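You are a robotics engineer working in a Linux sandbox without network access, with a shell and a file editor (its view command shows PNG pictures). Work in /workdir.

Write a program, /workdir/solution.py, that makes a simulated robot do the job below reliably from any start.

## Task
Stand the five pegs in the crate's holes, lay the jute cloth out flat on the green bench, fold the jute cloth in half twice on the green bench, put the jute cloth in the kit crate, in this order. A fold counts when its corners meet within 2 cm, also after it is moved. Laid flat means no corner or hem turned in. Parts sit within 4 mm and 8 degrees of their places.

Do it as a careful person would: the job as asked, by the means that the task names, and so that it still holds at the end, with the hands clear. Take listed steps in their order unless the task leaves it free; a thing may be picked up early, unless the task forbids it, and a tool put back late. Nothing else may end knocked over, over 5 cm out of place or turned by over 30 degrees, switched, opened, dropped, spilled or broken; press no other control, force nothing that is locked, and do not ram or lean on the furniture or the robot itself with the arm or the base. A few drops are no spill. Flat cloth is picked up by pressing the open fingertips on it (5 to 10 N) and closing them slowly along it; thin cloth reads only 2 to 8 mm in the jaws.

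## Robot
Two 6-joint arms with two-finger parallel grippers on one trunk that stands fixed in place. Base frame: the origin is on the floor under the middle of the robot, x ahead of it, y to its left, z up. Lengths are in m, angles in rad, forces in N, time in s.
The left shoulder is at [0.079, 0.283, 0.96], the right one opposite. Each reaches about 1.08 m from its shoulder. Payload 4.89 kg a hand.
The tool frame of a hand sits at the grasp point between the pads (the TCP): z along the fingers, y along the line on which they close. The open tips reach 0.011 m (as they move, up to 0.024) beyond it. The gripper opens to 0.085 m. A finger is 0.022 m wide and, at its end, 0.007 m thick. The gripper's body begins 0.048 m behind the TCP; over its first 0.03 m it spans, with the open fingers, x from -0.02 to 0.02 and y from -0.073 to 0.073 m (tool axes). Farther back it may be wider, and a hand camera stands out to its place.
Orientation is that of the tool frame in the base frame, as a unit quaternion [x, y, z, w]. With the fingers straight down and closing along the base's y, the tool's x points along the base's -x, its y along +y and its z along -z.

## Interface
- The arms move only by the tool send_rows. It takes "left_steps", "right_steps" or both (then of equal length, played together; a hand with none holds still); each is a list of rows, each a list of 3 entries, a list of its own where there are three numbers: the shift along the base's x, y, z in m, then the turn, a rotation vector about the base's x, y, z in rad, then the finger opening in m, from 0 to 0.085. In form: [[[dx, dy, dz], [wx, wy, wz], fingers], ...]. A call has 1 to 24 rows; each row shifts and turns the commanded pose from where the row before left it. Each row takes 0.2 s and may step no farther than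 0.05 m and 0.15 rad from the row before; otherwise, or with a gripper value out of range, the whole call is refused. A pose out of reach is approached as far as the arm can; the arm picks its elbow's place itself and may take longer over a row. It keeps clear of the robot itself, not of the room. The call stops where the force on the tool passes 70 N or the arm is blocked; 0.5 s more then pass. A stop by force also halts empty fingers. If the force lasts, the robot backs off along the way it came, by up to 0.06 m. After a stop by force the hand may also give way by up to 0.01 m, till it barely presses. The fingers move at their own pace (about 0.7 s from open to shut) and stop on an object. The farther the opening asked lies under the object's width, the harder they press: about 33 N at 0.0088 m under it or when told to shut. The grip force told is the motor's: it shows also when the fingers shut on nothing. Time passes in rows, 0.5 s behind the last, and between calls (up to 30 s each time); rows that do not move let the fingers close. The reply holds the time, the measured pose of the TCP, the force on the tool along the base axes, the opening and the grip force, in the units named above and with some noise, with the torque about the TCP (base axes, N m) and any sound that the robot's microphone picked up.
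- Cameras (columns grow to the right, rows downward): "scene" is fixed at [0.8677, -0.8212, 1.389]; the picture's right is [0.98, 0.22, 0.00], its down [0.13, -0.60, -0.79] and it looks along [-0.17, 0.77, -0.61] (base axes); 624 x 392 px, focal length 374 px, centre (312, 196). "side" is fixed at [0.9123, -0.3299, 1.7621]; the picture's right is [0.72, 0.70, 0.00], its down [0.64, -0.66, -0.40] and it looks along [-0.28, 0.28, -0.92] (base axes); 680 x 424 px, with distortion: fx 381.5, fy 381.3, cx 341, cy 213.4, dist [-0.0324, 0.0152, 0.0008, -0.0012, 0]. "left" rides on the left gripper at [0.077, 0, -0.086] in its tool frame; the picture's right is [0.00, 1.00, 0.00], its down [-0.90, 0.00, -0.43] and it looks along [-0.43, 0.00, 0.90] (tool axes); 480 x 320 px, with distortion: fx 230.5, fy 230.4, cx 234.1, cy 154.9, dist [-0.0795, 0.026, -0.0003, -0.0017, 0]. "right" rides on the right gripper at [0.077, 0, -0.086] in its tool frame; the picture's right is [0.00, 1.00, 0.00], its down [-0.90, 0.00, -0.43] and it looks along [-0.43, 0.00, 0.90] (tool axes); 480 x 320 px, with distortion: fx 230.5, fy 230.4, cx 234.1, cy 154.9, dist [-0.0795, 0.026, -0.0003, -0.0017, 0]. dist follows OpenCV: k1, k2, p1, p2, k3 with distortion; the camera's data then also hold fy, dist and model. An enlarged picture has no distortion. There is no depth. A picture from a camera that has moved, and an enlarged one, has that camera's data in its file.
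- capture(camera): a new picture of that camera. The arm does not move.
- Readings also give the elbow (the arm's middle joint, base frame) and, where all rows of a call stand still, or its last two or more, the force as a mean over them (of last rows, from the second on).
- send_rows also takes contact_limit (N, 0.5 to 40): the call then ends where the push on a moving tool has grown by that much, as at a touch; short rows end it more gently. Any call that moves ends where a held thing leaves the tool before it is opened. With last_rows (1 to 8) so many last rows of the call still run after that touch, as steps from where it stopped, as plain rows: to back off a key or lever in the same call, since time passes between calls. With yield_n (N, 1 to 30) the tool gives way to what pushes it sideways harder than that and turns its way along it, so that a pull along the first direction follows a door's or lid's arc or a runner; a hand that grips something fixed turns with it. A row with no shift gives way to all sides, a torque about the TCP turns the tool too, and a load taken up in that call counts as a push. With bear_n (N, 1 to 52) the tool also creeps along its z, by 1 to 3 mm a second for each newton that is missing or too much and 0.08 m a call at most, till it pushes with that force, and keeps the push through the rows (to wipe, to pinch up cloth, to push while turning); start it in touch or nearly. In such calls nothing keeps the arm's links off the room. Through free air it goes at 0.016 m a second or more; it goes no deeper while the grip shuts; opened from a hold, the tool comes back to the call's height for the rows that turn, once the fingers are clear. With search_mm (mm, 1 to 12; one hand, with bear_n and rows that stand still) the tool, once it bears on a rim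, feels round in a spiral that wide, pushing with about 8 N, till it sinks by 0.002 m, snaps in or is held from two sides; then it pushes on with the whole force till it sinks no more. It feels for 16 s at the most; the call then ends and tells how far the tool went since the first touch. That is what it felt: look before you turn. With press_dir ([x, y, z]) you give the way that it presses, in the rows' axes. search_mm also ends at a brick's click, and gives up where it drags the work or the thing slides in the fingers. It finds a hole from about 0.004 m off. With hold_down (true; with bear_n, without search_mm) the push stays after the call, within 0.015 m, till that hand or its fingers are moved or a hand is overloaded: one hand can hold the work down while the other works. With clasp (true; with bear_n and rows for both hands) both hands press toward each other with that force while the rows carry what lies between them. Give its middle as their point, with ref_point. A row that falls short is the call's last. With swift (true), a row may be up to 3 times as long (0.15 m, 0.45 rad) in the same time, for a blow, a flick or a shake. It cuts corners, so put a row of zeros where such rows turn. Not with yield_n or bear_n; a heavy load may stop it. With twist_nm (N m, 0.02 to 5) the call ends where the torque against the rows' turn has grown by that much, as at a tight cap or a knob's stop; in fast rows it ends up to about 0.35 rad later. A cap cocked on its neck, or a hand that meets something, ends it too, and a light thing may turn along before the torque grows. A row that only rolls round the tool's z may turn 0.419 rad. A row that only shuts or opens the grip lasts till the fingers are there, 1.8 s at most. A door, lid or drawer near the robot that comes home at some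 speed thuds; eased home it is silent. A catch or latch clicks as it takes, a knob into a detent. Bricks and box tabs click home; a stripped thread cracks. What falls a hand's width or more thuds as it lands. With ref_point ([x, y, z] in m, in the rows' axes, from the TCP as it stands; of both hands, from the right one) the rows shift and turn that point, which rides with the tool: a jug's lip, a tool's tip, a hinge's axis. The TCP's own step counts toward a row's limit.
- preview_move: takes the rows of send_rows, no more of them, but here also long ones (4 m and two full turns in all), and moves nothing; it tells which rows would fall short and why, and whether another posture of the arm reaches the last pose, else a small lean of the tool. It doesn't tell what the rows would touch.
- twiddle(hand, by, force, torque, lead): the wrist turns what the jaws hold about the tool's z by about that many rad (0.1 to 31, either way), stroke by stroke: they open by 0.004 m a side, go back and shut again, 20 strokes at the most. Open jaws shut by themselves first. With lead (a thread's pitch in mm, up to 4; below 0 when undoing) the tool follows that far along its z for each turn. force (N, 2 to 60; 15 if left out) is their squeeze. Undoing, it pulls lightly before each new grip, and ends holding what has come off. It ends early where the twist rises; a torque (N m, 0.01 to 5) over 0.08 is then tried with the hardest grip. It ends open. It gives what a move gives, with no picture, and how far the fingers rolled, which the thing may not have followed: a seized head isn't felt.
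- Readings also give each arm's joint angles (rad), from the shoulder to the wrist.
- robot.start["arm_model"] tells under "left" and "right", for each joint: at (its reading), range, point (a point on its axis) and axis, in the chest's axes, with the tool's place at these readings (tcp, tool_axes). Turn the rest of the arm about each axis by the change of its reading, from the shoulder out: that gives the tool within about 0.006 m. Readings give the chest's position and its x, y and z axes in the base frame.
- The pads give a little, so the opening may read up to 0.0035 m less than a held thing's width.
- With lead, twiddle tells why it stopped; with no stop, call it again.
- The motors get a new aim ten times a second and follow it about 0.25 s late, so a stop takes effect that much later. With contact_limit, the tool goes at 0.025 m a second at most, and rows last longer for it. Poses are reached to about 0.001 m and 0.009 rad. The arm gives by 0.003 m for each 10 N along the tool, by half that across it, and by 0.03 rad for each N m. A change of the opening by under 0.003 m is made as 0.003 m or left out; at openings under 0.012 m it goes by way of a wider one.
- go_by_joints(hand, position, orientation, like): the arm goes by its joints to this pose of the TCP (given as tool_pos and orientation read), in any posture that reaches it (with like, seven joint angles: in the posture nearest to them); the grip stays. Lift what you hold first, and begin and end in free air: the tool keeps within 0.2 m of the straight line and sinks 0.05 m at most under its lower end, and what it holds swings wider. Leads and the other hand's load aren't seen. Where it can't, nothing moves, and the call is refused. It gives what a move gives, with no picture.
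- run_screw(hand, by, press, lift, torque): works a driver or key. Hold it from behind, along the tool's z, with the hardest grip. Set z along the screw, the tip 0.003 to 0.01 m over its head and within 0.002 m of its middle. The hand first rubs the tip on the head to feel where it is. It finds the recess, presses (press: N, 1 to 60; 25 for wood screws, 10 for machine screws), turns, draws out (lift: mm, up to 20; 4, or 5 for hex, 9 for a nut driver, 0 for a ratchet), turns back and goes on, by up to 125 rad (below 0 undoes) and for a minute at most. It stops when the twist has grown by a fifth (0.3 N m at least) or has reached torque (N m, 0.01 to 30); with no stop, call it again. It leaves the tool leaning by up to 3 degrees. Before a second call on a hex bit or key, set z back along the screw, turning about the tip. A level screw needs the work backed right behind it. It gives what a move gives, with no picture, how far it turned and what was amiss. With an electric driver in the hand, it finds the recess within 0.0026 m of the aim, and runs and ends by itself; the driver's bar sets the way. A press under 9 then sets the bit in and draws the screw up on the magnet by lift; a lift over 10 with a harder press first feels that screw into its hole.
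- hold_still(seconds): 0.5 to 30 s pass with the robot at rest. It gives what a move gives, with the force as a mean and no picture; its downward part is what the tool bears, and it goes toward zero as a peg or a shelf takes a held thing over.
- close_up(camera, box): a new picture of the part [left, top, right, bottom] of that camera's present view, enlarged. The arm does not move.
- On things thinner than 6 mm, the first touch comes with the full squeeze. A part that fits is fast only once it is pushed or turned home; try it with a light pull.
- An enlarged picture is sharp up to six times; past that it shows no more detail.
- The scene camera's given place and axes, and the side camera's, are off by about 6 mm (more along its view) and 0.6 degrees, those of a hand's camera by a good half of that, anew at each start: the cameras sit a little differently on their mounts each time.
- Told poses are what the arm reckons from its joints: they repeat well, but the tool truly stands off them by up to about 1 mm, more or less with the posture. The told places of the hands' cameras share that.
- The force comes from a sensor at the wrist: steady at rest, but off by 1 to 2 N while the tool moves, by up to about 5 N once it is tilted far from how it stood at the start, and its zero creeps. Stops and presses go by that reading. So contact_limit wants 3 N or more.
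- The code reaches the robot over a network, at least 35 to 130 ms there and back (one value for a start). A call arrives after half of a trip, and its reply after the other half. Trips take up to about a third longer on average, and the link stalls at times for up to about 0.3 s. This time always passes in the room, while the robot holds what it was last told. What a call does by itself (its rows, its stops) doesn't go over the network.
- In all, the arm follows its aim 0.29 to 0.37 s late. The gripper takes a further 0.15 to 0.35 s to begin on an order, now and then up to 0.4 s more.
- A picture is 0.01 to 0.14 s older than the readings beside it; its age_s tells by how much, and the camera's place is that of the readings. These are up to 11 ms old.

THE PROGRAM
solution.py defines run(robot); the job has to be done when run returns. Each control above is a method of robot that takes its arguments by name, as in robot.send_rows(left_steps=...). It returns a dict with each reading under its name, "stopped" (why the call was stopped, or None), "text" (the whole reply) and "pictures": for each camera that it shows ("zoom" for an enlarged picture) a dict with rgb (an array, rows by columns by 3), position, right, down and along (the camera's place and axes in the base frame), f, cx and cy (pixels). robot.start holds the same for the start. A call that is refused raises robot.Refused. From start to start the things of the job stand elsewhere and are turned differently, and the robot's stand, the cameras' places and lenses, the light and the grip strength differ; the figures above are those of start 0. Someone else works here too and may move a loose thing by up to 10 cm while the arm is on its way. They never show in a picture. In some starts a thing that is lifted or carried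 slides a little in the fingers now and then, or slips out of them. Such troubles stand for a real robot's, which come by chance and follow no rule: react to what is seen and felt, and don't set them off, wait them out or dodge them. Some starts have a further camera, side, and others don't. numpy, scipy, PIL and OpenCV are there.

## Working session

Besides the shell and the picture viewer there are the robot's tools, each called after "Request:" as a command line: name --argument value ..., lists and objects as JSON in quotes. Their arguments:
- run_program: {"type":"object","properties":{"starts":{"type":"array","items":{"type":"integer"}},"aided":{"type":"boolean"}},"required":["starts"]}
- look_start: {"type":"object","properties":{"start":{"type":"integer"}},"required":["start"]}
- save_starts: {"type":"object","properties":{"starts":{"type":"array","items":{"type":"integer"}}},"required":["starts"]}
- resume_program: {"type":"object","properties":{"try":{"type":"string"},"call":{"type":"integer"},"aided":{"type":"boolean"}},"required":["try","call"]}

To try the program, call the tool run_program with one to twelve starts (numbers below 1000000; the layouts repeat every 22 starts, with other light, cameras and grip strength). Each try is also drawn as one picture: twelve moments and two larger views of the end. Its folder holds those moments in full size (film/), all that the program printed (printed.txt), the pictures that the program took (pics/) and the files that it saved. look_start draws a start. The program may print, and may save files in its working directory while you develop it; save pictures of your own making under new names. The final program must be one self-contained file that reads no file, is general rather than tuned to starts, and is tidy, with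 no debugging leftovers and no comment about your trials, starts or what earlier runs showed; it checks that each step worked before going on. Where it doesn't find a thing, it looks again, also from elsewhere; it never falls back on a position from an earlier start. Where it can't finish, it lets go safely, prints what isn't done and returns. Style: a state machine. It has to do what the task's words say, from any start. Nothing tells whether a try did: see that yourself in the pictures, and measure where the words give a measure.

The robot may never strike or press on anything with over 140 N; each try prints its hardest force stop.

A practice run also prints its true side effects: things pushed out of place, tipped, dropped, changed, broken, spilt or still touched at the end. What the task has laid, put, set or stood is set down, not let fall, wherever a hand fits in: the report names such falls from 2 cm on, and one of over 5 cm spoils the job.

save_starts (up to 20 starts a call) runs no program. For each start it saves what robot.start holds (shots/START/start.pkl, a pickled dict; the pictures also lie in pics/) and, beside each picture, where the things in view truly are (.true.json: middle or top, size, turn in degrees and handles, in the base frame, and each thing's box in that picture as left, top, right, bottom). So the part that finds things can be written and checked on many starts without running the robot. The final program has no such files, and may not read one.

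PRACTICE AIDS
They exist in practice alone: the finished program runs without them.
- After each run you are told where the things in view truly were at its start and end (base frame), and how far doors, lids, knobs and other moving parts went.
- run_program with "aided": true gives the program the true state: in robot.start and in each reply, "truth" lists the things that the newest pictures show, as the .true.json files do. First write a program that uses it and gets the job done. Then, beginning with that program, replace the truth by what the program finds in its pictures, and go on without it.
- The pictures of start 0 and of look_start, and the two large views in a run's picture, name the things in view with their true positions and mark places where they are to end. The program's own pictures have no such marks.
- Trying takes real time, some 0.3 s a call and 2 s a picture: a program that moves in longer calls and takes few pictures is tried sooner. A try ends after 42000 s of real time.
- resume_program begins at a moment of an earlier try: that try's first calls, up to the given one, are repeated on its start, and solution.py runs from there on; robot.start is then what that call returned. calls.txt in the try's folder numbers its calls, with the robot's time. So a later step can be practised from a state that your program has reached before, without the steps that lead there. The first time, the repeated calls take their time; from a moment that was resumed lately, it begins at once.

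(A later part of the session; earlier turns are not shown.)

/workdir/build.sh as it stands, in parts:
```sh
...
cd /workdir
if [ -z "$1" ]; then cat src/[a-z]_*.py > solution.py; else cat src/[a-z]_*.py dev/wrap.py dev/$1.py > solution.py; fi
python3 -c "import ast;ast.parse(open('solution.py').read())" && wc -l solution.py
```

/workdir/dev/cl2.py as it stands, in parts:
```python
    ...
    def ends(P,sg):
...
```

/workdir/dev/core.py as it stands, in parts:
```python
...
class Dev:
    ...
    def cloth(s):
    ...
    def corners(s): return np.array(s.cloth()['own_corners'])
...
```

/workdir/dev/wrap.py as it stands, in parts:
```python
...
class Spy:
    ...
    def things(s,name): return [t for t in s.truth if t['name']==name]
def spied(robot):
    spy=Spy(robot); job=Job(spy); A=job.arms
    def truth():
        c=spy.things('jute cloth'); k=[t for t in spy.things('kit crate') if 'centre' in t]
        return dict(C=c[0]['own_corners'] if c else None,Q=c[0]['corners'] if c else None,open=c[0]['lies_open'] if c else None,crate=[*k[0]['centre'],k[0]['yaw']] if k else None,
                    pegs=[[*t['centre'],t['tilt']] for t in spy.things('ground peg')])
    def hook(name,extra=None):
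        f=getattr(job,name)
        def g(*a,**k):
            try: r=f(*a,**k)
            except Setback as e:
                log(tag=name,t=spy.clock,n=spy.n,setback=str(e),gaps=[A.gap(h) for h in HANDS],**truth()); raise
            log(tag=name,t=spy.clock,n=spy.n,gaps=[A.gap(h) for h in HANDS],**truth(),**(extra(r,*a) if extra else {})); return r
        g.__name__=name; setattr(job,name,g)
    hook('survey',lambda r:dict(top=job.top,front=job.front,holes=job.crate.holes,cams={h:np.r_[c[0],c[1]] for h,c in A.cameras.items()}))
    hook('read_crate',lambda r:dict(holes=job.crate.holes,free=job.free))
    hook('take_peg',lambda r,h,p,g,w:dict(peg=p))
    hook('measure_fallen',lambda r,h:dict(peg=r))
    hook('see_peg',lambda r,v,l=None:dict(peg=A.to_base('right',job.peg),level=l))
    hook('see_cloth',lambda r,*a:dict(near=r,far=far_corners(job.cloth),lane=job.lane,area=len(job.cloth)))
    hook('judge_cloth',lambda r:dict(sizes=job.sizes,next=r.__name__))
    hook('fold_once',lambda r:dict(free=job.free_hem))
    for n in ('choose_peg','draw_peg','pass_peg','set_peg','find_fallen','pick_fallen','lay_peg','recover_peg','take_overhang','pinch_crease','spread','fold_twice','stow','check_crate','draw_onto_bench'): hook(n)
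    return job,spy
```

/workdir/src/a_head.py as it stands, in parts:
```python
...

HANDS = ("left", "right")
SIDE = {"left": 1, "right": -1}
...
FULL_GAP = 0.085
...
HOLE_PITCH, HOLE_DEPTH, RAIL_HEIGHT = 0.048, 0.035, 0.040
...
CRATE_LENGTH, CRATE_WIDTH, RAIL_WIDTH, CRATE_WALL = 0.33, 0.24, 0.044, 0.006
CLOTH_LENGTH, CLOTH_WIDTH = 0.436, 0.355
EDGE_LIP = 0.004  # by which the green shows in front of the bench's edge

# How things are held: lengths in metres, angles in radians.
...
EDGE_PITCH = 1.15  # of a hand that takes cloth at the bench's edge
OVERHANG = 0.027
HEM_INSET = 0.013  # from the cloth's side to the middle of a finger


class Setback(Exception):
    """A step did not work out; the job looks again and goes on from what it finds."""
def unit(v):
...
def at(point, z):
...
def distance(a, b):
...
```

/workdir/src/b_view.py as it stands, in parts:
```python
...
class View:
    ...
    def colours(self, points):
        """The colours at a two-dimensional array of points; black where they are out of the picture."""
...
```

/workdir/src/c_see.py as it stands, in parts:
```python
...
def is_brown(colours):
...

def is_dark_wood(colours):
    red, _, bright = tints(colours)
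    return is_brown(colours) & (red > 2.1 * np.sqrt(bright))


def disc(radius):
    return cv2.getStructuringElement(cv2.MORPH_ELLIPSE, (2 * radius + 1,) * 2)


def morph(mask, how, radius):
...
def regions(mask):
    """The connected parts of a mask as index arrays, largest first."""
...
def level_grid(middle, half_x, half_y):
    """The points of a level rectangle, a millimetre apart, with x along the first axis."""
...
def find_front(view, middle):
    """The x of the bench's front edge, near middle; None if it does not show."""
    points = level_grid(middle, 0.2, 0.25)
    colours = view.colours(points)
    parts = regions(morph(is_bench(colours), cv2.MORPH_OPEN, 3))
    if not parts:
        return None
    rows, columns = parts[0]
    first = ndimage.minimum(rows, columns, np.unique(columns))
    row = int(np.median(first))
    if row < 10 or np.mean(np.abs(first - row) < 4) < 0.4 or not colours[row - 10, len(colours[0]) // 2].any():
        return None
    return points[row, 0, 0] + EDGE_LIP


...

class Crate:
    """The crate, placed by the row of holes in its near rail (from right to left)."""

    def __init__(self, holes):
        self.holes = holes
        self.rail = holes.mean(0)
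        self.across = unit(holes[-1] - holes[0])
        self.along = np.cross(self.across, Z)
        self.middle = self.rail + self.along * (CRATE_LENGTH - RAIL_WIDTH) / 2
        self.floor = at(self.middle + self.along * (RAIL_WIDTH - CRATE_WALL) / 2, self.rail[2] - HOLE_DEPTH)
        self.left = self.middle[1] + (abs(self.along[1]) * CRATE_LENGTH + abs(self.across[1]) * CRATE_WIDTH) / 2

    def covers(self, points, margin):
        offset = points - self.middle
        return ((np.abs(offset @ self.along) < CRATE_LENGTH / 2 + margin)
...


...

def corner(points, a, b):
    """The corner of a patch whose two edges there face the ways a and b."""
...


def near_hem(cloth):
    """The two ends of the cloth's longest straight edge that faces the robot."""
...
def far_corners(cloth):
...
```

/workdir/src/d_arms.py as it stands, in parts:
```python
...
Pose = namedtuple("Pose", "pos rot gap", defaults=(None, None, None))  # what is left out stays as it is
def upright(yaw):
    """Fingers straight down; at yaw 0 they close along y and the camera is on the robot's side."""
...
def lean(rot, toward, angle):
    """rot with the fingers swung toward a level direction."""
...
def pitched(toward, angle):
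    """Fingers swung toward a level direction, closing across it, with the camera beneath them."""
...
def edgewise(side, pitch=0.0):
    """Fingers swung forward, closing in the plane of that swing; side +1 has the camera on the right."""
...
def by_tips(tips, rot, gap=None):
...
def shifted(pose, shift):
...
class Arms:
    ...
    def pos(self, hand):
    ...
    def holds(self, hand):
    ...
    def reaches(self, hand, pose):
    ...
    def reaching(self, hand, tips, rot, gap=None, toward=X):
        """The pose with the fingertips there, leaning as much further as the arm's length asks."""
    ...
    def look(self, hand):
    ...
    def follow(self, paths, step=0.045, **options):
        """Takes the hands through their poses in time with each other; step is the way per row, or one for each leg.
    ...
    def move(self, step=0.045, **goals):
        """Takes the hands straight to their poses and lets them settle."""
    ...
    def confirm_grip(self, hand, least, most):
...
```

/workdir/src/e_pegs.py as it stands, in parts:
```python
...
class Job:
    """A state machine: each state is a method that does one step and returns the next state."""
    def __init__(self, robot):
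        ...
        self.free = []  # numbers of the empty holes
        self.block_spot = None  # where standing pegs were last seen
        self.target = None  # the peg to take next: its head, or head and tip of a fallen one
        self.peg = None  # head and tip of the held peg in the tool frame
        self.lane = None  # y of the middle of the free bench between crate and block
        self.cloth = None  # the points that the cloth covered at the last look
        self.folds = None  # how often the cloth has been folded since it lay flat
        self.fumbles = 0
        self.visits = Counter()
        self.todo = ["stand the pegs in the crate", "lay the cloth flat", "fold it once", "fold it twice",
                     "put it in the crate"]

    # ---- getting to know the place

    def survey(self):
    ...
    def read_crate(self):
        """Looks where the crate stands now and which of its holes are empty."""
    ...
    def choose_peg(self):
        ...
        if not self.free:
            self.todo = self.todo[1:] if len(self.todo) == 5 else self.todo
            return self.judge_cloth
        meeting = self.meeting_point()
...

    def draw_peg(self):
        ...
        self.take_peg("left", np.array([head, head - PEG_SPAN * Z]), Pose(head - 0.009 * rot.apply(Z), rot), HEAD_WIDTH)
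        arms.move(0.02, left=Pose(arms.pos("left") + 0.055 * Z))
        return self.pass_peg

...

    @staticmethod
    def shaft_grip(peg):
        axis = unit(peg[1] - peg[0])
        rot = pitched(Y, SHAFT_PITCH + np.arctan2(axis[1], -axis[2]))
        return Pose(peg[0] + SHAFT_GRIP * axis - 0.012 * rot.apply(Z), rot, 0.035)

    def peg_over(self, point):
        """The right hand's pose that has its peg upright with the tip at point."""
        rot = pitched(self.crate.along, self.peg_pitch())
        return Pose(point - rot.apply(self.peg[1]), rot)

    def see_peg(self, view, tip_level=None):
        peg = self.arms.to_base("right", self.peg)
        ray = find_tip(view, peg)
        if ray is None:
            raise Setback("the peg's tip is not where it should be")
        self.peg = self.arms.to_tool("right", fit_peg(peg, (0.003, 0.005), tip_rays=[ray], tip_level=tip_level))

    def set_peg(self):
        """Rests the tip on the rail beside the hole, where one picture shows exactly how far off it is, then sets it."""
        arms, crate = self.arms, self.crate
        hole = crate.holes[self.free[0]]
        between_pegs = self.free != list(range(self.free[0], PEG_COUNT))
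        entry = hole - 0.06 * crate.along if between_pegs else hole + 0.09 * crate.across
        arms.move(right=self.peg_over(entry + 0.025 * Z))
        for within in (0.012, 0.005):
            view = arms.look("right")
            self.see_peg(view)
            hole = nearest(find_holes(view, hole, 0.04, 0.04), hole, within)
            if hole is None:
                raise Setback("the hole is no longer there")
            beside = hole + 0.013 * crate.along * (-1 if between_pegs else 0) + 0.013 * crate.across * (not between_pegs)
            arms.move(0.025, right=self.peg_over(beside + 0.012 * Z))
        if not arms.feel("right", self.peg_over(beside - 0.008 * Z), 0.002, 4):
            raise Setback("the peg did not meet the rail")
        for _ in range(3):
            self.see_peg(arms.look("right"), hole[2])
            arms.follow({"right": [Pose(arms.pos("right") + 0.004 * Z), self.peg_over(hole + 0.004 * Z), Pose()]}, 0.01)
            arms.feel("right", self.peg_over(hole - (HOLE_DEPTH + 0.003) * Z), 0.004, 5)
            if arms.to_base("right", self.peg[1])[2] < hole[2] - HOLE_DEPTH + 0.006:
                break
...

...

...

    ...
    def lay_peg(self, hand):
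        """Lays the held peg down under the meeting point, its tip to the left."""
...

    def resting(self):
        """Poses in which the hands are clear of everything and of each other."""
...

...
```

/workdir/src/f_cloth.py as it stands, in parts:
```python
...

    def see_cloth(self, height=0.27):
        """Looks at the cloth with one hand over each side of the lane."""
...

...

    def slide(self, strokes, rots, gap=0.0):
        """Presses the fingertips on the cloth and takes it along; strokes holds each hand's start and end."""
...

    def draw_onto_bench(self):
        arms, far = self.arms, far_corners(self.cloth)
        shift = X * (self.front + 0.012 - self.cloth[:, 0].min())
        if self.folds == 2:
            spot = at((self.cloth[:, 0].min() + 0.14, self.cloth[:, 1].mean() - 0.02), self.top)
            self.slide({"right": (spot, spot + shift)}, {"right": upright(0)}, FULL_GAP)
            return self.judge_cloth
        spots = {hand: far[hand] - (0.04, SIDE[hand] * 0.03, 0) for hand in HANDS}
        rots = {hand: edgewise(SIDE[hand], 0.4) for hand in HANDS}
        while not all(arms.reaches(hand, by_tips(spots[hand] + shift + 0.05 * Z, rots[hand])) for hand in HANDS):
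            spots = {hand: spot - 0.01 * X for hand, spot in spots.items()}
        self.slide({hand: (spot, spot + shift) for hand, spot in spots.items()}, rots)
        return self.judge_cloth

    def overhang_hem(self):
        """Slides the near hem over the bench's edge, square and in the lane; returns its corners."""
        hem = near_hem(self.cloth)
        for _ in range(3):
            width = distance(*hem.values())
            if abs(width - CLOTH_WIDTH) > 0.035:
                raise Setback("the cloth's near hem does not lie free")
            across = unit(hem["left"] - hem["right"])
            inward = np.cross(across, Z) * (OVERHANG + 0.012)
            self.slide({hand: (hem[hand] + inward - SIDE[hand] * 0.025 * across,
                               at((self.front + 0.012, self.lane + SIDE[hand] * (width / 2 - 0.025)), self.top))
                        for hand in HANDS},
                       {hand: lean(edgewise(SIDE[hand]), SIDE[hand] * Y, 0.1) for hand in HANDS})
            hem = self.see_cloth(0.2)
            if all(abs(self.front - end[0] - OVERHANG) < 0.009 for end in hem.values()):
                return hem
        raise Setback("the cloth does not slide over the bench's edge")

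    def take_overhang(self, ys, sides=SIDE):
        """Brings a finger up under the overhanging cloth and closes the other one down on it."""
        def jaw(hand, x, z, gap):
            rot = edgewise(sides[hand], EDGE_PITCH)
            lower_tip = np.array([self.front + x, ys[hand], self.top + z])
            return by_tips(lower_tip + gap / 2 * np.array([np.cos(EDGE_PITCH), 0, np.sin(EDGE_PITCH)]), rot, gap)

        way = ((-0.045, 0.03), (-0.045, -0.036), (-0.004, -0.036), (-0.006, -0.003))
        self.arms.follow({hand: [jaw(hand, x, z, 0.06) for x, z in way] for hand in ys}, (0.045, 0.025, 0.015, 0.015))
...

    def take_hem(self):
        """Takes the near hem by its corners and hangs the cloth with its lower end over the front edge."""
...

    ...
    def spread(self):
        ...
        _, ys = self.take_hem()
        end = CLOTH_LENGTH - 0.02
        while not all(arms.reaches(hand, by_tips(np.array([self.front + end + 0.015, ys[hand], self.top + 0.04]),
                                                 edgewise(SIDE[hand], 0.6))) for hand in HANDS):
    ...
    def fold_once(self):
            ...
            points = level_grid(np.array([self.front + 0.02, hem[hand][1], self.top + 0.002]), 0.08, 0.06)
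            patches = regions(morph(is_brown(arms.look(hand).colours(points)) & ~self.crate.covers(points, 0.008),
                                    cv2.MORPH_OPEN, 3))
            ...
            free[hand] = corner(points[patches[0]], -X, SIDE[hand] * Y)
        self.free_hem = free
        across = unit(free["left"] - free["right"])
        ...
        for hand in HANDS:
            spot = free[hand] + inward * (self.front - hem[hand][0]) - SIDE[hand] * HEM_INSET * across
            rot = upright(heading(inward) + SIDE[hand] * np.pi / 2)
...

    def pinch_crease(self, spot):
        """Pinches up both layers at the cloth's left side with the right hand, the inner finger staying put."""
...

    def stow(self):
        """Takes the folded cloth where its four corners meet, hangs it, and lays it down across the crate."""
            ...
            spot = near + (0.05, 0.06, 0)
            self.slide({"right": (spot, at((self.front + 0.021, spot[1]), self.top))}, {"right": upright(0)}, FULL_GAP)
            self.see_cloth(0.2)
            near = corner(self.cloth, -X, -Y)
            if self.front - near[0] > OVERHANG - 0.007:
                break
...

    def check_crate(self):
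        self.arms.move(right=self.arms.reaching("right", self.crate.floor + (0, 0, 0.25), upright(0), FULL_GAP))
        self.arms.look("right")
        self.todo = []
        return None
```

```bash
cd /workdir; cat > dev/ed.py <<'E'
def sub(path,old,new):
    s=open(path).read(); assert s.count(old)==1,(path,s.count(old),old); open(path,'w').write(s.replace(old,new))
def between(path,a,b,new):
    s=open(path).read(); assert s.count(a)==1,(path,a); i=s.index(a); j=s.index(b,i+1) if b else len(s); open(path,'w').write(s[:i]+new+s[j:])
E
python3 - <<'E'
exec(open('dev/ed.py').read())
sub('src/a_head.py',"EDGE_LIP = 0.004  # by which the green shows in front of the bench's edge\n","BLOCK_RIM = 0.022  # from a peg to the block's side\n")
sub('src/a_head.py',"OVERHANG = 0.027","OVERHANG = 0.024")
sub('src/c_see.py',"points[row, 0, 0] + EDGE_LIP","points[row, 0, 0] - 0.0005")
between('src/c_see.py','def is_dark_wood','def disc','')
between('src/c_see.py','class Crate','def corner','''class Footprint:
    """A rectangle on the bench; left and right are the y of its outermost corners."""

    def __init__(self, middle, along, length, width):
        self.middle, self.along, self.across = middle, along, np.cross(Z, along)
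        self.half = np.array([length, width]) / 2
        self.left, self.right = middle[1] + np.array([1, -1]) * (self.half @ np.abs([along[1], along[0]]))

    def covers(self, points, margin):
        offset = (points - self.middle) @ np.array([self.along, self.across]).T
        return (np.abs(offset) < self.half + margin).all(-1)


class Crate(Footprint):
    """The crate, placed by the row of holes in its near rail (from right to left)."""

    def __init__(self, holes):
        self.holes, self.rail = holes, holes.mean(0)
        along = np.cross(unit(holes[-1] - holes[0]), Z)
        super().__init__(self.rail + along * (CRATE_LENGTH - RAIL_WIDTH) / 2, along, CRATE_LENGTH, CRATE_WIDTH)
        self.floor = at(self.middle + along * (RAIL_WIDTH - CRATE_WALL) / 2, self.rail[2] - HOLE_DEPTH)


def block_under(heads):
    middle, size, turn = cv2.minAreaRect(np.float32(heads)[:, :2].copy())
    return Footprint(at(middle, 0), Rotation.from_euler("z", turn, degrees=True).apply(X), *np.add(size, 2 * BLOCK_RIM))


def find_cloth(views, points, others):
    """Those of the points that the cloth covers; others are the footprints of the wooden things."""
    brown = np.any([is_brown(view.colours(points)) for view in views], axis=0)
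    for other in others:
        brown &= ~other.covers(points, 0.008)
    parts = regions(morph(morph(brown, cv2.MORPH_OPEN, 3), cv2.MORPH_ERODE, 2))
    if not parts or len(parts[0][0]) < 1000:
        raise Setback("the cloth is not in sight")
    return points[parts[0]]


''')
sub('src/e_pegs.py',"        self.block_spot = None  # where standing pegs were last seen\n","        self.block_spot = None  # where standing pegs were last seen\n        self.drawn = []  # where the heads of the drawn pegs stood\n")
sub('src/e_pegs.py',"        arms.move(0.02, left=Pose(arms.pos(\"left\") + 0.055 * Z))\n","        self.drawn.append(head)\n        arms.move(0.02, left=Pose(arms.pos(\"left\") + 0.055 * Z))\n")
between('src/e_pegs.py','    def resting',None,'')
between('src/f_cloth.py','    def see_cloth','    def slide','''    def wooden_things(self):
        return self.crate, block_under(self.drawn)

    def lane(self):
        """The y of the middle of the cloth's place between crate and block."""
        crate, block = self.wooden_things()
        least, most = crate.left + CLOTH_WIDTH / 2 + 0.05, block.right - CLOTH_WIDTH / 2 - 0.025
        return np.clip(-0.01, least, most) if least < most else (least + most) / 2

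    def see_cloth(self, height=0.27):
        """Looks at the cloth with one hand over each side of the lane; returns the ends of its near hem."""
        arms = self.arms
        middle = np.array([self.front + 0.25, self.lane(), self.top + 0.002])
        arms.move(**{hand: arms.reaching(hand, middle + (-0.17, SIDE[hand] * 0.17, height), lean(upright(0), X, -0.15),
                                         FULL_GAP) for hand in HANDS})
        self.cloth = find_cloth([arms.look(hand) for hand in HANDS], level_grid(middle, 0.33, 0.42), self.wooden_things())
        return near_hem(self.cloth)

    def judge_cloth(self):
        """Measures the cloth and goes on with what its shape calls for."""
        near = self.see_cloth()
        far = far_corners(self.cloth)
        lengths = np.array([distance(near[hand], far[hand]) for hand in HANDS])
        widths = np.array([distance(*ends.values()) for ends in (near, far)])
        overhanging = self.cloth[:, 0].min() < self.front + 0.002
        self.sizes = np.r_[lengths, widths, [distance(self.cloth, c).min() for c in (*near.values(), *far.values())]]
        for folds, (length, width) in enumerate(CLOTH_SHAPES[:self.folds + 1]):
            if np.allclose(widths, width, atol=0.025) and lengths.max() < length + 0.025:
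                if overhanging and lengths.min() > length - 0.09:
                    self.folds = folds
                    return self.draw_onto_bench
                if lengths.min() > length - 0.025:
                    self.folds, self.done = folds, 2 + folds
                    return (self.fold_once, self.fold_twice, self.stow)[folds]
        self.folds, self.done = -1, 1
        return self.spread

''')
sub('src/a_head.py',"BLOCK_RIM","CLOTH_SHAPES = ((CLOTH_LENGTH, CLOTH_WIDTH), (CLOTH_LENGTH / 2, CLOTH_WIDTH), (CLOTH_LENGTH / 2, CLOTH_WIDTH / 2))\nBLOCK_RIM")
between('src/f_cloth.py','    def draw_onto_bench','    def take_hem','''    def draw_onto_bench(self):
        arms, far = self.arms, far_corners(self.cloth)
        shift = X * max(self.front + 0.015 + CLOTH_SHAPES[self.folds][0] - min(end[0] for end in far.values()), 0.01)
        if self.folds == 2:
            spot = at((self.front + 0.12, self.cloth[:, 1].mean() - 0.02), self.top)
            self.slide({"right": (spot, spot + shift)}, {"right": upright(0)}, FULL_GAP)
            return self.judge_cloth
        spots = {hand: far[hand] - (0.04, SIDE[hand] * 0.03, 0) for hand in HANDS}
        rots = {hand: edgewise(SIDE[hand], 0.4 if self.folds else 0.75) for hand in HANDS}
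        while not all(arms.reaches(hand, by_tips(spots[hand] + shift + 0.05 * Z, rots[hand])) for hand in HANDS):
            spots = {hand: spot - 0.01 * X for hand, spot in spots.items()}
        self.slide({hand: (spot, spot + shift) for hand, spot in spots.items()}, rots)
        return self.judge_cloth

    def overhang_hem(self):
        """Slides the near hem over the bench's edge, square and in the lane; returns its corners."""
        hem = near_hem(self.cloth)
        for _ in range(3):
            width = distance(*hem.values())
            if abs(width - CLOTH_WIDTH) > 0.035:
                raise Setback("the cloth's near hem does not lie free")
            across = unit(hem["left"] - hem["right"])
            inward = np.cross(across, Z) * (OVERHANG + 0.016)
            self.slide({hand: (hem[hand] + inward - SIDE[hand] * 0.023 * across,
                               at((self.front + 0.016, self.lane() + SIDE[hand] * (width / 2 - 0.023)), self.top))
                        for hand in HANDS},
                       {hand: lean(edgewise(SIDE[hand]), SIDE[hand] * Y, 0.1) for hand in HANDS})
            hem = self.see_cloth(0.2)
            if all(0.012 < self.front - end[0] < OVERHANG + 0.009 for end in hem.values()):
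                return hem
        raise Setback("the cloth does not slide over the bench's edge")

    def take_overhang(self, ys, sides=SIDE):
        """Brings a finger up under the overhanging cloth and closes the other one down on it."""
        def jaw(hand, x, z, gap):
            rot = edgewise(sides[hand], EDGE_PITCH)
            lower_tip = np.array([self.front + x, ys[hand], self.top + z])
            return by_tips(lower_tip + gap / 2 * np.array([np.cos(EDGE_PITCH), 0, np.sin(EDGE_PITCH)]), rot, gap)

        way = ((-0.045, 0.03), (-0.045, -0.035), (-0.01, -0.034), (-0.003, -0.02), (-0.003, -0.003))
        self.arms.follow({hand: [jaw(hand, x, z, 0.06) for x, z in way] for hand in ys},
                         (0.045, 0.025, 0.015, 0.012, 0.012))
        gaps = (0.06, 0.048, 0.036, 0.024, 0.013, 0, 0)
        self.arms.follow({hand: [jaw(hand, *way[-1], was)._replace(gap=gap) for was, gap in zip(gaps, gaps[1:])]
                          for hand in ys})
        for hand in ys:
            self.arms.confirm_grip(hand, 0.0007, 0.012)

''')
sub('src/f_cloth.py',"end = CLOTH_LENGTH - 0.02\n","end = CLOTH_LENGTH - 0.014\n")
between('src/f_cloth.py','''            patches = regions(''','        self.free_hem','''            free[hand] = corner(find_cloth([arms.look(hand)], points, self.wooden_things()), -X, SIDE[hand] * Y)
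''')
sub('src/f_cloth.py',"inward * (self.front - hem[hand][0])","inward * (self.front + 0.003 - hem[hand][0])")
between('src/f_cloth.py','    def pinch_crease','    def stow','''    @staticmethod
    def pinch_pose(spot):
        return by_tips(spot + (0, 0.004 - PINCH_GAPS[0] / 2, 0.008), lean(upright(0), -Y, 0.05), PINCH_GAPS[0])

    def pinch_crease(self, hand, spot):
        """Pinches up both layers at the cloth's left side, the inner finger staying put."""
        arms, down = self.arms, self.pinch_pose(spot)
        arms.follow({hand: [shifted(down, 0.06 * Z), shifted(down, 0.03 * Z), down]}, (0.045, 0.03, 0.02))
        closing = [Pose(arms.pos(hand) - Y * (PINCH_GAPS[0] - was) / 2, gap=gap)
                   for was, gap in zip(PINCH_GAPS, PINCH_GAPS[1:])]
        arms.follow({hand: [Pose()] * 5 + closing + [Pose()] * 2}, bear_n=9)
        arms.confirm_grip(hand, 0.0007, 0.02)

    def fold_twice(self):
        """Lays the left half on the right one; the hand that holds its two near corners rolls over with them."""
        arms = self.arms
        hem = self.overhang_hem()
        far = far_corners(self.cloth)
        crease = far["left"] - 0.014 * X
        roller, pincher = HANDS if arms.reaches("right", shifted(self.pinch_pose(crease), 0.08 * Z)) else HANDS[::-1]
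        arms.move(**{pincher: arms.reaching(pincher, far[pincher] + 0.15 * Z, upright(0), PINCH_GAPS[0])})
        self.take_overhang({roller: hem["left"][1] - HEM_INSET}, {roller: 1})
        self.pinch_crease(pincher, crease)
        start = {hand: arms.tips(hand) for hand in HANDS}
        end = {roller: np.array([start[roller][0] + 0.005 + hem["right"][0] - hem["left"][0],
                                 hem["right"][1] + HEM_INSET, self.top + 0.014]),
               pincher: np.array([far["right"][0] - 0.012, far["right"][1] + 0.033, self.top + 0.03])}
        rot, paths = arms.rot(roller), {hand: [] for hand in HANDS}
        for part, height, roll in ((0.02, 0.035, 0.1), (0.25, 0.115, 0.3), (0.5, 0.14, 0.5), (0.75, 0.105, 0.7),
                                   (0.93, 0.045, 0.9), (1, None, 1)):
            tips = {hand: start[hand] + part * (end[hand] - start[hand]) for hand in HANDS}
            if height:
                tips[roller][2] = self.top + height + 0.015 * np.sin(np.pi * part)
                tips[pincher][2] = self.top + height
            paths[roller].append(by_tips(tips[roller], rot * Rotation.from_rotvec(Z * np.pi * roll)))
            paths[pincher].append(arms.reaching(pincher, tips[pincher], upright(0)))
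        arms.follow(paths, 0.03)
        near, far = arms.pos(roller), arms.tips(pincher)
        arms.follow({roller: [Pose(gap=0.015), Pose(near + (-0.04, 0, 0.012)), Pose(near + (-0.05, 0, 0.12))],
                     pincher: [Pose(gap=0.045), *(arms.reaching(pincher, far + shift, upright(0), 0.045)
                                                  for shift in ((0, -0.02, 0.04), (0, 0, 0.15)))]}, (0.02, 0.02, 0.045))
        arms.move(left=Pose(arms.pos("left") + 0.3 * Y, pitched(X, 0.5)))
        self.folds = 2
        return self.judge_cloth

''')
sub('src/a_head.py',"HEM_INSET = 0.013  # from the cloth's side to the middle of a finger\n","HEM_INSET = 0.012  # from the cloth's side to the middle of a finger\nPINCH_GAPS = (0.039, 0.033, 0.026, 0.02, 0.014, 0)\n")
sub('src/f_cloth.py',"at((self.front + 0.021, spot[1]), self.top)","at((self.front + 0.025, spot[1]), self.top)")
sub('src/f_cloth.py',"if self.front - near[0] > OVERHANG - 0.007:","if self.front - near[0] > 0.014:")
between('src/f_cloth.py','    def check_crate',None,'''    def check_crate(self):
        self.read_crate()
        self.done = 5
        return None

''')
between('src/e_pegs.py','        self.lane = None','    # ---- getting','''        self.cloth = None  # the points that the cloth covered at the last look
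        self.folds = -1  # how often the cloth has been folded since it lay flat
        self.fumbles = 0
        self.visits = Counter()
        self.done = 0  # how many of the STEPS are done

''')
sub('src/e_pegs.py',"            self.todo = self.todo[1:] if len(self.todo) == 5 else self.todo\n","            self.done = 1\n")
sub('src/a_head.py','HANDS = ("left"','STEPS = ("stand the pegs in the crate", "lay the cloth flat", "fold it once", "fold it twice", "put it in the crate")\nHANDS = ("left"')
open('src/g_run.py','w').write('''    # ---- setbacks

    def resting(self):
        """Poses in which the hands are clear of everything and of each other."""
        return {hand: Pose(np.array([self.front + 0.08, self.crate.left + 0.2 + SIDE[hand] * 0.35, self.top + 0.28]),
                           upright(0), FULL_GAP) for hand in HANDS}

    def withdraw(self, hands):
        """Opens those hands, draws them back along their fingers, and rests them."""
        arms = self.arms
        arms.follow({hand: [Pose(gap=max(arms.asked[hand], 0.04))] for hand in hands})
        arms.follow({hand: [Pose(arms.pos(hand) - 0.04 * arms.rot(hand).apply(Z) + 0.015 * Z)] for hand in hands}, 0.02)
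        arms.follow({hand: [Pose(at(arms.pos(hand), max(arms.pos(hand)[2], self.top + 0.2)))] for hand in hands}, 0.03)
        for hand in sorted(hands, key=lambda hand: SIDE[hand] * (self.lane() - arms.pos(hand)[1])):
            arms.move(**{hand: self.resting()[hand]})

    def recover_peg(self):
        """A peg that is still held gets two more tries and is then laid down."""
        arms = self.arms
        holder = next((hand for hand in ("right", "left") if hand in arms.loaded and arms.holds(hand)), None)
        arms.loaded &= {holder}
        self.withdraw([hand for hand in HANDS if hand != holder])
        if holder is None:
            return self.choose_peg
        arms.move(0.02, **{holder: Pose(at(arms.pos(holder), self.top + 0.2))})
        self.fumbles += 1
        if self.fumbles % 3 == 0:
            self.lay_peg(holder)
            return self.choose_peg
        if holder == "left":
            return self.pass_peg
        self.read_crate()
        return self.set_peg

    def recover_cloth(self):
        """Lays down what is still held of the cloth."""
        arms = self.arms
        holders = [hand for hand in arms.loaded if arms.holds(hand) and arms.tips(hand)[2] > self.top + 0.05]
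        arms.loaded = set()
        if holders:
            arms.follow({hand: [arms.reaching(hand, (self.front + x, self.lane() + SIDE[hand] * 0.16, self.top + z),
                                              edgewise(SIDE[hand], 0.3)) for x, z in ((0.05, 0.33), (0.33, 0.03))]
                         for hand in holders}, 0.03)
        self.withdraw(HANDS)
        return self.judge_cloth

    # ---- the machine

    def run(self, state):
        setbacks = 0
        while state:
            try:
                self.visits[state.__name__] += 1
                if self.visits[state.__name__] > 14:
                    break
                state = state()
            except Setback as setback:
                print(f"{state.__name__}: {setback}")
                setbacks += 1
                if setbacks > 5:
                    break
                state = self.recover_cloth if self.done else self.recover_peg
        if self.done < len(STEPS):
            print("Not done:", "; ".join(STEPS[self.done:]))


def run(robot):
    job = Job(robot)
    job.run(job.survey)
''')
sub('src/g_run.py',"key=lambda hand: SIDE[hand] * (self.lane() - arms.pos(hand)[1])","key=lambda hand: distance(arms.pos(hand), self.resting()[hand].pos)")
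sub('dev/wrap.py',"lane=job.lane,","lane=round(job.lane(),3),")
sub('dev/wrap.py',"'recover_peg',","'recover_peg','recover_cloth',")
E
./build.sh r_all
```

```text
1151 solution.py
```

Request:
run_program --starts '[0,45,43,52,53,54,55,56]' --aided true

```text
start 0: the program ran to its end; ended at 405 s after 254 calls; force stops 0; side effects: none; picture: runs/023_start0/film.png
truly, at the start (base frame, m): ground peg middle [0.67, 0.26, 0.798], turned -82.0 degrees; ground peg middle [0.699, 0.313, 0.798], turned -82.0 degrees; ground peg middle [0.741, 0.27, 0.798], turned -82.0 degrees; ground peg middle [0.77, 0.323, 0.798], turned -82.0 degrees; ground peg middle [0.812, 0.28, 0.798], turned -82.0 degrees; jute cloth middle [0.791, -0.028, 0.743], its own corners [[0.688, 0.161, 0.741], [0.61, -0.175, 0.742], [0.663, -0.083, 0.742], [0.806, 0.04, 0.743]], 56% lying open; green bench top [0.86, -0.01, 0.74], turned -90.0 degrees; kit crate top [0.839, -0.37, 0.745], turned -90.0 degrees; peg block middle [0.739, 0.297, 0.757], turned -82.0 degrees; kit crate middle [0.82, -0.37, 0.76], turned -90.0 degrees
truly, at the end (base frame, m): ground peg middle [0.678, -0.466, 0.798], turned 111.0 degrees; ground peg middle [0.678, -0.322, 0.798], turned 104.0 degrees; ground peg middle [0.678, -0.418, 0.798], turned 105.0 degrees; ground peg middle [0.678, -0.274, 0.798], turned 105.0 degrees; ground peg middle [0.678, -0.37, 0.798], turned 108.0 degrees; jute cloth middle [0.707, -0.107, 0.745], its own corners [[0.597, -0.186, 0.749], [0.604, -0.184, 0.741], [0.599, -0.185, 0.743], [0.594, -0.181, 0.743]], 26% lying open; green bench top [0.86, -0.01, 0.74], turned -90.0 degrees; kit crate top [0.839, -0.37, 0.745], turned -90.0 degrees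; peg block middle [0.739, 0.297, 0.757], turned -82.0 degrees; kit crate middle [0.819, -0.37, 0.76], turned -90.0 degrees
spread: the cloth's near hem does not lie free
spread: the cloth's near hem does not lie free
spread: the cloth's near hem does not lie free
spread: the cloth's near hem does not lie free
spread: the cloth's near hem does not lie free
spread: the cloth's near hem does not lie free
Not done: lay the cloth flat; fold it once; fold it twice; put it in the crate

start 45: the program ran to its end; ended at 362 s after 218 calls; force stops 0; side effects: none; picture: runs/023_start45/film.png
truly, at the start (base frame, m): ground peg middle [0.729, 0.13, 0.798], turned -68.0 degrees; ground peg middle [0.744, 0.188, 0.798], turned -68.0 degrees; ground peg middle [0.796, 0.157, 0.798], turned -68.0 degrees; ground peg middle [0.811, 0.215, 0.798], turned -68.0 degrees; ground peg middle [0.863, 0.184, 0.798], turned -68.0 degrees; jute cloth middle [0.834, -0.111, 0.743], its own corners [[0.655, 0.008, 0.741], [0.742, -0.325, 0.742], [0.747, -0.22, 0.742], [0.814, -0.041, 0.744]], 56% lying open; green bench top [0.91, -0.11, 0.74], turned -90.0 degrees; kit crate top [0.889, -0.47, 0.745], turned -90.0 degrees
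truly, at the end (base frame, m): ground peg middle [0.726, -0.566, 0.798], turned 135.0 degrees; ground peg middle [0.726, -0.471, 0.798], turned 135.0 degrees; ground peg middle [0.726, -0.519, 0.798], turned 135.0 degrees; ground peg middle [0.726, -0.375, 0.798], turned 135.0 degrees; ground peg middle [0.726, -0.423, 0.798], turned 132.0 degrees; jute cloth middle [0.823, -0.112, 0.739], its own corners [[1.046, 0.068, 0.743], [1.046, -0.286, 0.741], [0.615, -0.289, 0.724], [0.613, 0.062, 0.728]], 98% lying open; green bench top [0.91, -0.11, 0.74], turned -90.0 degrees; kit crate top [0.886, -0.47, 0.745], turned -90.0 degrees; peg block middle [0.787, 0.182, 0.757], turned -68.0 degrees; kit crate middle [0.867, -0.47, 0.76], turned -90.0 degrees
draw_onto_bench: stopped in row 16 (right hand): the arm was blocked (forearm on something outside); the commanded pose is now the measured one
draw_onto_bench: stopped in row 16 (right hand): the arm was blocked (forearm on something outside); the commanded pose is now the measured one
draw_onto_bench: stopped in row 16 (right hand): the arm was blocked (forearm on something outside); the commanded pose is now the measured one
draw_onto_bench: stopped in row 16 (right hand): the arm was blocked (forearm on something outside); the commanded pose is now the measured one
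draw_onto_bench: stopped in row 16 (right hand): the arm was blocked (forearm on something outside); the commanded pose is now the measured one
draw_onto_bench: stopped in row 16 (right hand): the arm was blocked (forearm on something outside); the commanded pose is now the measured one
Not done: lay the cloth flat; fold it once; fold it twice; put it in the crate

start 43: the program ran to its end; ended at 414 s after 254 calls; force stops 0; side effects: none; picture: runs/023_start43/film.png
truly, at the start (base frame, m): ground peg middle [0.624, 0.374, 0.798], turned -95.0 degrees; ground peg middle [0.663, 0.419, 0.798], turned -95.0 degrees; ground peg middle [0.695, 0.368, 0.798], turned -95.0 degrees; ground peg middle [0.735, 0.413, 0.798], turned -95.0 degrees; ground peg middle [0.767, 0.362, 0.798], turned -95.0 degrees; jute cloth middle [0.831, 0.135, 0.744], its own corners [[0.669, 0.278, 0.741], [0.71, -0.063, 0.742], [0.73, 0.039, 0.742], [0.821, 0.203, 0.743]], 55% lying open; green bench top [0.86, 0.09, 0.74], turned -90.0 degrees; kit crate top [0.839, -0.27, 0.745], turned -90.0 degrees; peg block middle [0.699, 0.395, 0.757], turned -95.0 degrees; kit crate middle [0.82, -0.27, 0.76], turned -90.0 degrees
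truly, at the end (base frame, m): ground peg middle [0.678, -0.269, 0.798], turned 91.0 degrees; ground peg middle [0.679, -0.174, 0.798], turned 85.0 degrees; ground peg middle [0.679, -0.319, 0.798], turned 91.0 degrees; ground peg middle [0.679, -0.222, 0.798], turned 85.0 degrees; ground peg middle [0.679, -0.367, 0.798], turned 91.0 degrees; jute cloth middle [0.71, -0.021, 0.745], its own corners [[0.6, -0.102, 0.747], [0.608, -0.1, 0.741], [0.603, -0.097, 0.741], [0.604, -0.103, 0.742]], 27% lying open; green bench top [0.86, 0.09, 0.74], turned -90.0 degrees; kit crate top [0.839, -0.27, 0.745], turned -90.0 degrees; peg block middle [0.699, 0.395, 0.757], turned -95.0 degrees; kit crate middle [0.82, -0.27, 0.76], turned -90.0 degrees
spread: the cloth's near hem does not lie free
spread: the cloth's near hem does not lie free
spread: the cloth's near hem does not lie free
spread: the cloth's near hem does not lie free
spread: the cloth's near hem does not lie free
spread: the cloth's near hem does not lie free
Not done: lay the cloth flat; fold it once; fold it twice; put it in the crate

start 52: the program ran to its end; ended at 407 s after 254 calls; force stops 0; side effects: none; picture: runs/023_start52/film.png
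truly, at the start (base frame, m): ground peg middle [0.704, 0.307, 0.798], turned -78.0 degrees; ground peg middle [0.729, 0.361, 0.798], turned -78.0 degrees; ground peg middle [0.774, 0.322, 0.798], turned -78.0 degrees; ground peg middle [0.799, 0.377, 0.798], turned -78.0 degrees; ground peg middle [0.844, 0.337, 0.798], turned -78.0 degrees; jute cloth middle [0.816, 0.126, 0.743], its own corners [[0.658, 0.272, 0.741], [0.693, -0.07, 0.742], [0.714, 0.032, 0.742], [0.806, 0.196, 0.743]], 55% lying open; green bench top [0.86, 0.09, 0.74], turned -90.0 degrees; kit crate top [0.839, -0.27, 0.745], turned -90.0 degrees; peg block middle [0.77, 0.348, 0.757], turned -78.0 degrees; kit crate middle [0.82, -0.27, 0.76], turned -90.0 degrees
truly, at the end (base frame, m): ground peg middle [0.678, -0.366, 0.798], turned 112.0 degrees; ground peg middle [0.676, -0.222, 0.798], turned 105.0 degrees; ground peg middle [0.678, -0.318, 0.798], turned 106.0 degrees; ground peg middle [0.677, -0.176, 0.798], turned 105.0 degrees; ground peg middle [0.678, -0.27, 0.798], turned 108.0 degrees; jute cloth middle [0.713, -0.022, 0.745], its own corners [[0.603, -0.102, 0.747], [0.609, -0.099, 0.741], [0.603, -0.098, 0.743], [0.603, -0.1, 0.744]], 26% lying open; green bench top [0.86, 0.09, 0.74], turned -90.0 degrees; kit crate top [0.839, -0.27, 0.745], turned -90.0 degrees; peg block middle [0.77, 0.348, 0.757], turned -78.0 degrees; kit crate middle [0.82, -0.27, 0.76], turned -90.0 degrees
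spread: the cloth's near hem does not lie free
spread: the cloth's near hem does not lie free
spread: the cloth's near hem does not lie free
spread: the cloth's near hem does not lie free
spread: the cloth's near hem does not lie free
spread: the cloth's near hem does not lie free
Not done: lay the cloth flat; fold it once; fold it twice; put it in the crate

start 53: the program ran to its end; ended at 403 s after 231 calls; force stops 0; side effects: none; picture: runs/023_start53/film.png
truly, at the start (base frame, m): ground peg middle [0.807, 0.277, 0.798], turned -63.0 degrees; ground peg middle [0.818, 0.336, 0.798], turned -63.0 degrees; ground peg middle [0.872, 0.309, 0.798], turned -63.0 degrees; ground peg middle [0.882, 0.368, 0.798], turned -63.0 degrees; ground peg middle [0.936, 0.341, 0.798], turned -63.0 degrees; jute cloth middle [0.826, 0.1, 0.744], its own corners [[0.692, 0.269, 0.742], [0.674, -0.075, 0.742], [0.71, 0.023, 0.742], [0.827, 0.17, 0.743]], 55% lying open; green bench top [0.86, 0.04, 0.74], turned -90.0 degrees; kit crate top [0.839, -0.32, 0.745], turned -90.0 degrees; peg block middle [0.861, 0.334, 0.757], turned -63.0 degrees; kit crate middle [0.82, -0.32, 0.76], turned -90.0 degrees
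truly, at the end (base frame, m): ground peg middle [0.675, -0.417, 0.798], turned 129.0 degrees; ground peg middle [0.677, -0.32, 0.798], turned 123.0 degrees; ground peg middle [0.675, -0.369, 0.798], turned 125.0 degrees; ground peg middle [0.675, -0.271, 0.798], turned 121.0 degrees; ground peg middle [0.675, -0.224, 0.798], turned 123.0 degrees; jute cloth middle [0.828, -0.317, 0.749], its own corners [[0.727, -0.398, 0.752], [0.725, -0.4, 0.746], [0.718, -0.396, 0.747], [0.723, -0.402, 0.747]], 27% lying open; green bench top [0.86, 0.04, 0.74], turned -90.0 degrees; kit crate top [0.838, -0.32, 0.745], turned -90.0 degrees; kit crate middle [0.818, -0.32, 0.76], turned -90.0 degrees; peg block middle [0.861, 0.334, 0.757], turned -63.0 degrees

start 54: the program ran to its end; ended at 409 s after 254 calls; force stops 0; side effects: none; picture: runs/023_start54/film.png
truly, at the start (base frame, m): ground peg middle [0.715, 0.261, 0.798], turned -109.0 degrees; ground peg middle [0.764, 0.295, 0.798], turned -109.0 degrees; ground peg middle [0.783, 0.238, 0.798], turned -109.0 degrees; ground peg middle [0.832, 0.272, 0.798], turned -109.0 degrees; ground peg middle [0.851, 0.215, 0.798], turned -109.0 degrees; jute cloth middle [0.838, 0.038, 0.744], its own corners [[0.709, 0.209, 0.741], [0.681, -0.134, 0.742], [0.72, -0.035, 0.742], [0.841, 0.108, 0.744]], 55% lying open; green bench top [0.86, -0.01, 0.74], turned -90.0 degrees; kit crate top [0.839, -0.37, 0.745], turned -90.0 degrees; kit crate middle [0.82, -0.37, 0.76], turned -90.0 degrees
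truly, at the end (base frame, m): ground peg middle [0.679, -0.37, 0.798], turned 81.0 degrees; ground peg middle [0.678, -0.274, 0.798], turned 80.0 degrees; ground peg middle [0.678, -0.466, 0.798], turned 82.0 degrees; ground peg middle [0.679, -0.323, 0.798], turned 81.0 degrees; ground peg middle [0.678, -0.418, 0.798], turned 85.0 degrees; jute cloth middle [0.706, -0.117, 0.745], its own corners [[0.601, -0.2, 0.748], [0.605, -0.195, 0.741], [0.598, -0.195, 0.742], [0.596, -0.197, 0.744]], 25% lying open; green bench top [0.86, -0.01, 0.74], turned -90.0 degrees; kit crate top [0.839, -0.37, 0.745], turned -90.0 degrees; peg block middle [0.793, 0.262, 0.757], turned -109.0 degrees; kit crate middle [0.82, -0.37, 0.76], turned -90.0 degrees
spread: the cloth's near hem does not lie free
spread: the cloth's near hem does not lie free
spread: the cloth's near hem does not lie free
spread: the cloth's near hem does not lie free
spread: the cloth's near hem does not lie free
spread: the cloth's near hem does not lie free
Not done: lay the cloth flat; fold it once; fold it twice; put it in the crate

start 55: the program ran to its end; ended at 403 s after 254 calls; force stops 0; side effects: none; picture: runs/023_start55/film.png
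truly, at the start (base frame, m): ground peg middle [0.672, 0.226, 0.798], turned -91.0 degrees; ground peg middle [0.709, 0.274, 0.798], turned -91.0 degrees; ground peg middle [0.744, 0.225, 0.798], turned -91.0 degrees; ground peg middle [0.781, 0.273, 0.798], turned -91.0 degrees; ground peg middle [0.816, 0.224, 0.798], turned -91.0 degrees; jute cloth middle [0.852, 0.002, 0.743], its own corners [[0.751, 0.191, 0.741], [0.67, -0.143, 0.742], [0.725, -0.054, 0.742], [0.866, 0.072, 0.743]], 56% lying open; green bench top [0.86, -0.01, 0.74], turned -90.0 degrees; kit crate top [0.839, -0.37, 0.745], turned -90.0 degrees; kit crate middle [0.82, -0.37, 0.76], turned -90.0 degrees; peg block middle [0.746, 0.252, 0.757], turned -91.0 degrees
truly, at the end (base frame, m): ground peg middle [0.677, -0.418, 0.798], turned 105.0 degrees; ground peg middle [0.675, -0.322, 0.798], turned 103.0 degrees; ground peg middle [0.677, -0.466, 0.798], turned 105.0 degrees; ground peg middle [0.675, -0.274, 0.798], turned 102.0 degrees; ground peg middle [0.677, -0.37, 0.798], turned 105.0 degrees; jute cloth middle [0.711, -0.105, 0.745], its own corners [[0.603, -0.186, 0.749], [0.613, -0.184, 0.741], [0.604, -0.182, 0.741], [0.599, -0.184, 0.741]], 26% lying open; green bench top [0.86, -0.01, 0.74], turned -90.0 degrees; kit crate top [0.838, -0.37, 0.745], turned -90.0 degrees; peg block middle [0.746, 0.252, 0.757], turned -91.0 degrees; kit crate middle [0.818, -0.37, 0.76], turned -90.0 degrees
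spread: the cloth's near hem does not lie free
spread: the cloth's near hem does not lie free
spread: the cloth's near hem does not lie free
spread: the cloth's near hem does not lie free
spread: the cloth's near hem does not lie free
spread: the cloth's near hem does not lie free
Not done: lay the cloth flat; fold it once; fold it twice; put it in the crate

start 56: the program ran to its end; ended at 426 s after 254 calls; force stops 0; side effects: none; picture: runs/023_start56/film.png
truly, at the start (base frame, m): ground peg middle [0.817, 0.242, 0.798], turned -97.0 degrees; ground peg middle [0.859, 0.285, 0.798], turned -97.0 degrees; ground peg middle [0.889, 0.233, 0.798], turned -97.0 degrees; ground peg middle [0.931, 0.276, 0.798], turned -97.0 degrees; ground peg middle [0.96, 0.224, 0.798], turned -97.0 degrees; jute cloth middle [0.861, -0.03, 0.743], its own corners [[0.694, 0.107, 0.741], [0.747, -0.233, 0.742], [0.763, -0.129, 0.742], [0.847, 0.04, 0.743]], 55% lying open; green bench top [0.86, -0.01, 0.74], turned -90.0 degrees; kit crate top [0.839, -0.37, 0.745], turned -90.0 degrees; kit crate middle [0.82, -0.37, 0.76], turned -90.0 degrees; peg block middle [0.894, 0.259, 0.757], turned -97.0 degrees
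truly, at the end (base frame, m): ground peg middle [0.678, -0.467, 0.798], turned 97.0 degrees; ground peg middle [0.677, -0.371, 0.798], turned 93.0 degrees; ground peg middle [0.677, -0.419, 0.798], turned 95.0 degrees; ground peg middle [0.677, -0.274, 0.798], turned 93.0 degrees; ground peg middle [0.675, -0.322, 0.798], turned 97.0 degrees; jute cloth middle [0.72, -0.111, 0.745], its own corners [[0.611, -0.187, 0.75], [0.616, -0.186, 0.741], [0.61, -0.186, 0.742], [0.605, -0.184, 0.746]], 26% lying open; green bench top [0.86, -0.01, 0.74], turned -90.0 degrees; kit crate top [0.838, -0.37, 0.745], turned -90.0 degrees; kit crate middle [0.819, -0.37, 0.76], turned -90.0 degrees; peg block middle [0.894, 0.259, 0.757], turned -97.0 degrees
spread: the cloth's near hem does not lie free
spread: the cloth's near hem does not lie free
spread: the cloth's near hem does not lie free
spread: the cloth's near hem does not lie free
spread: the cloth's near hem does not lie free
spread: the cloth's near hem does not lie free
Not done: lay the cloth flat; fold it once; fold it twice; put it in the crate
```

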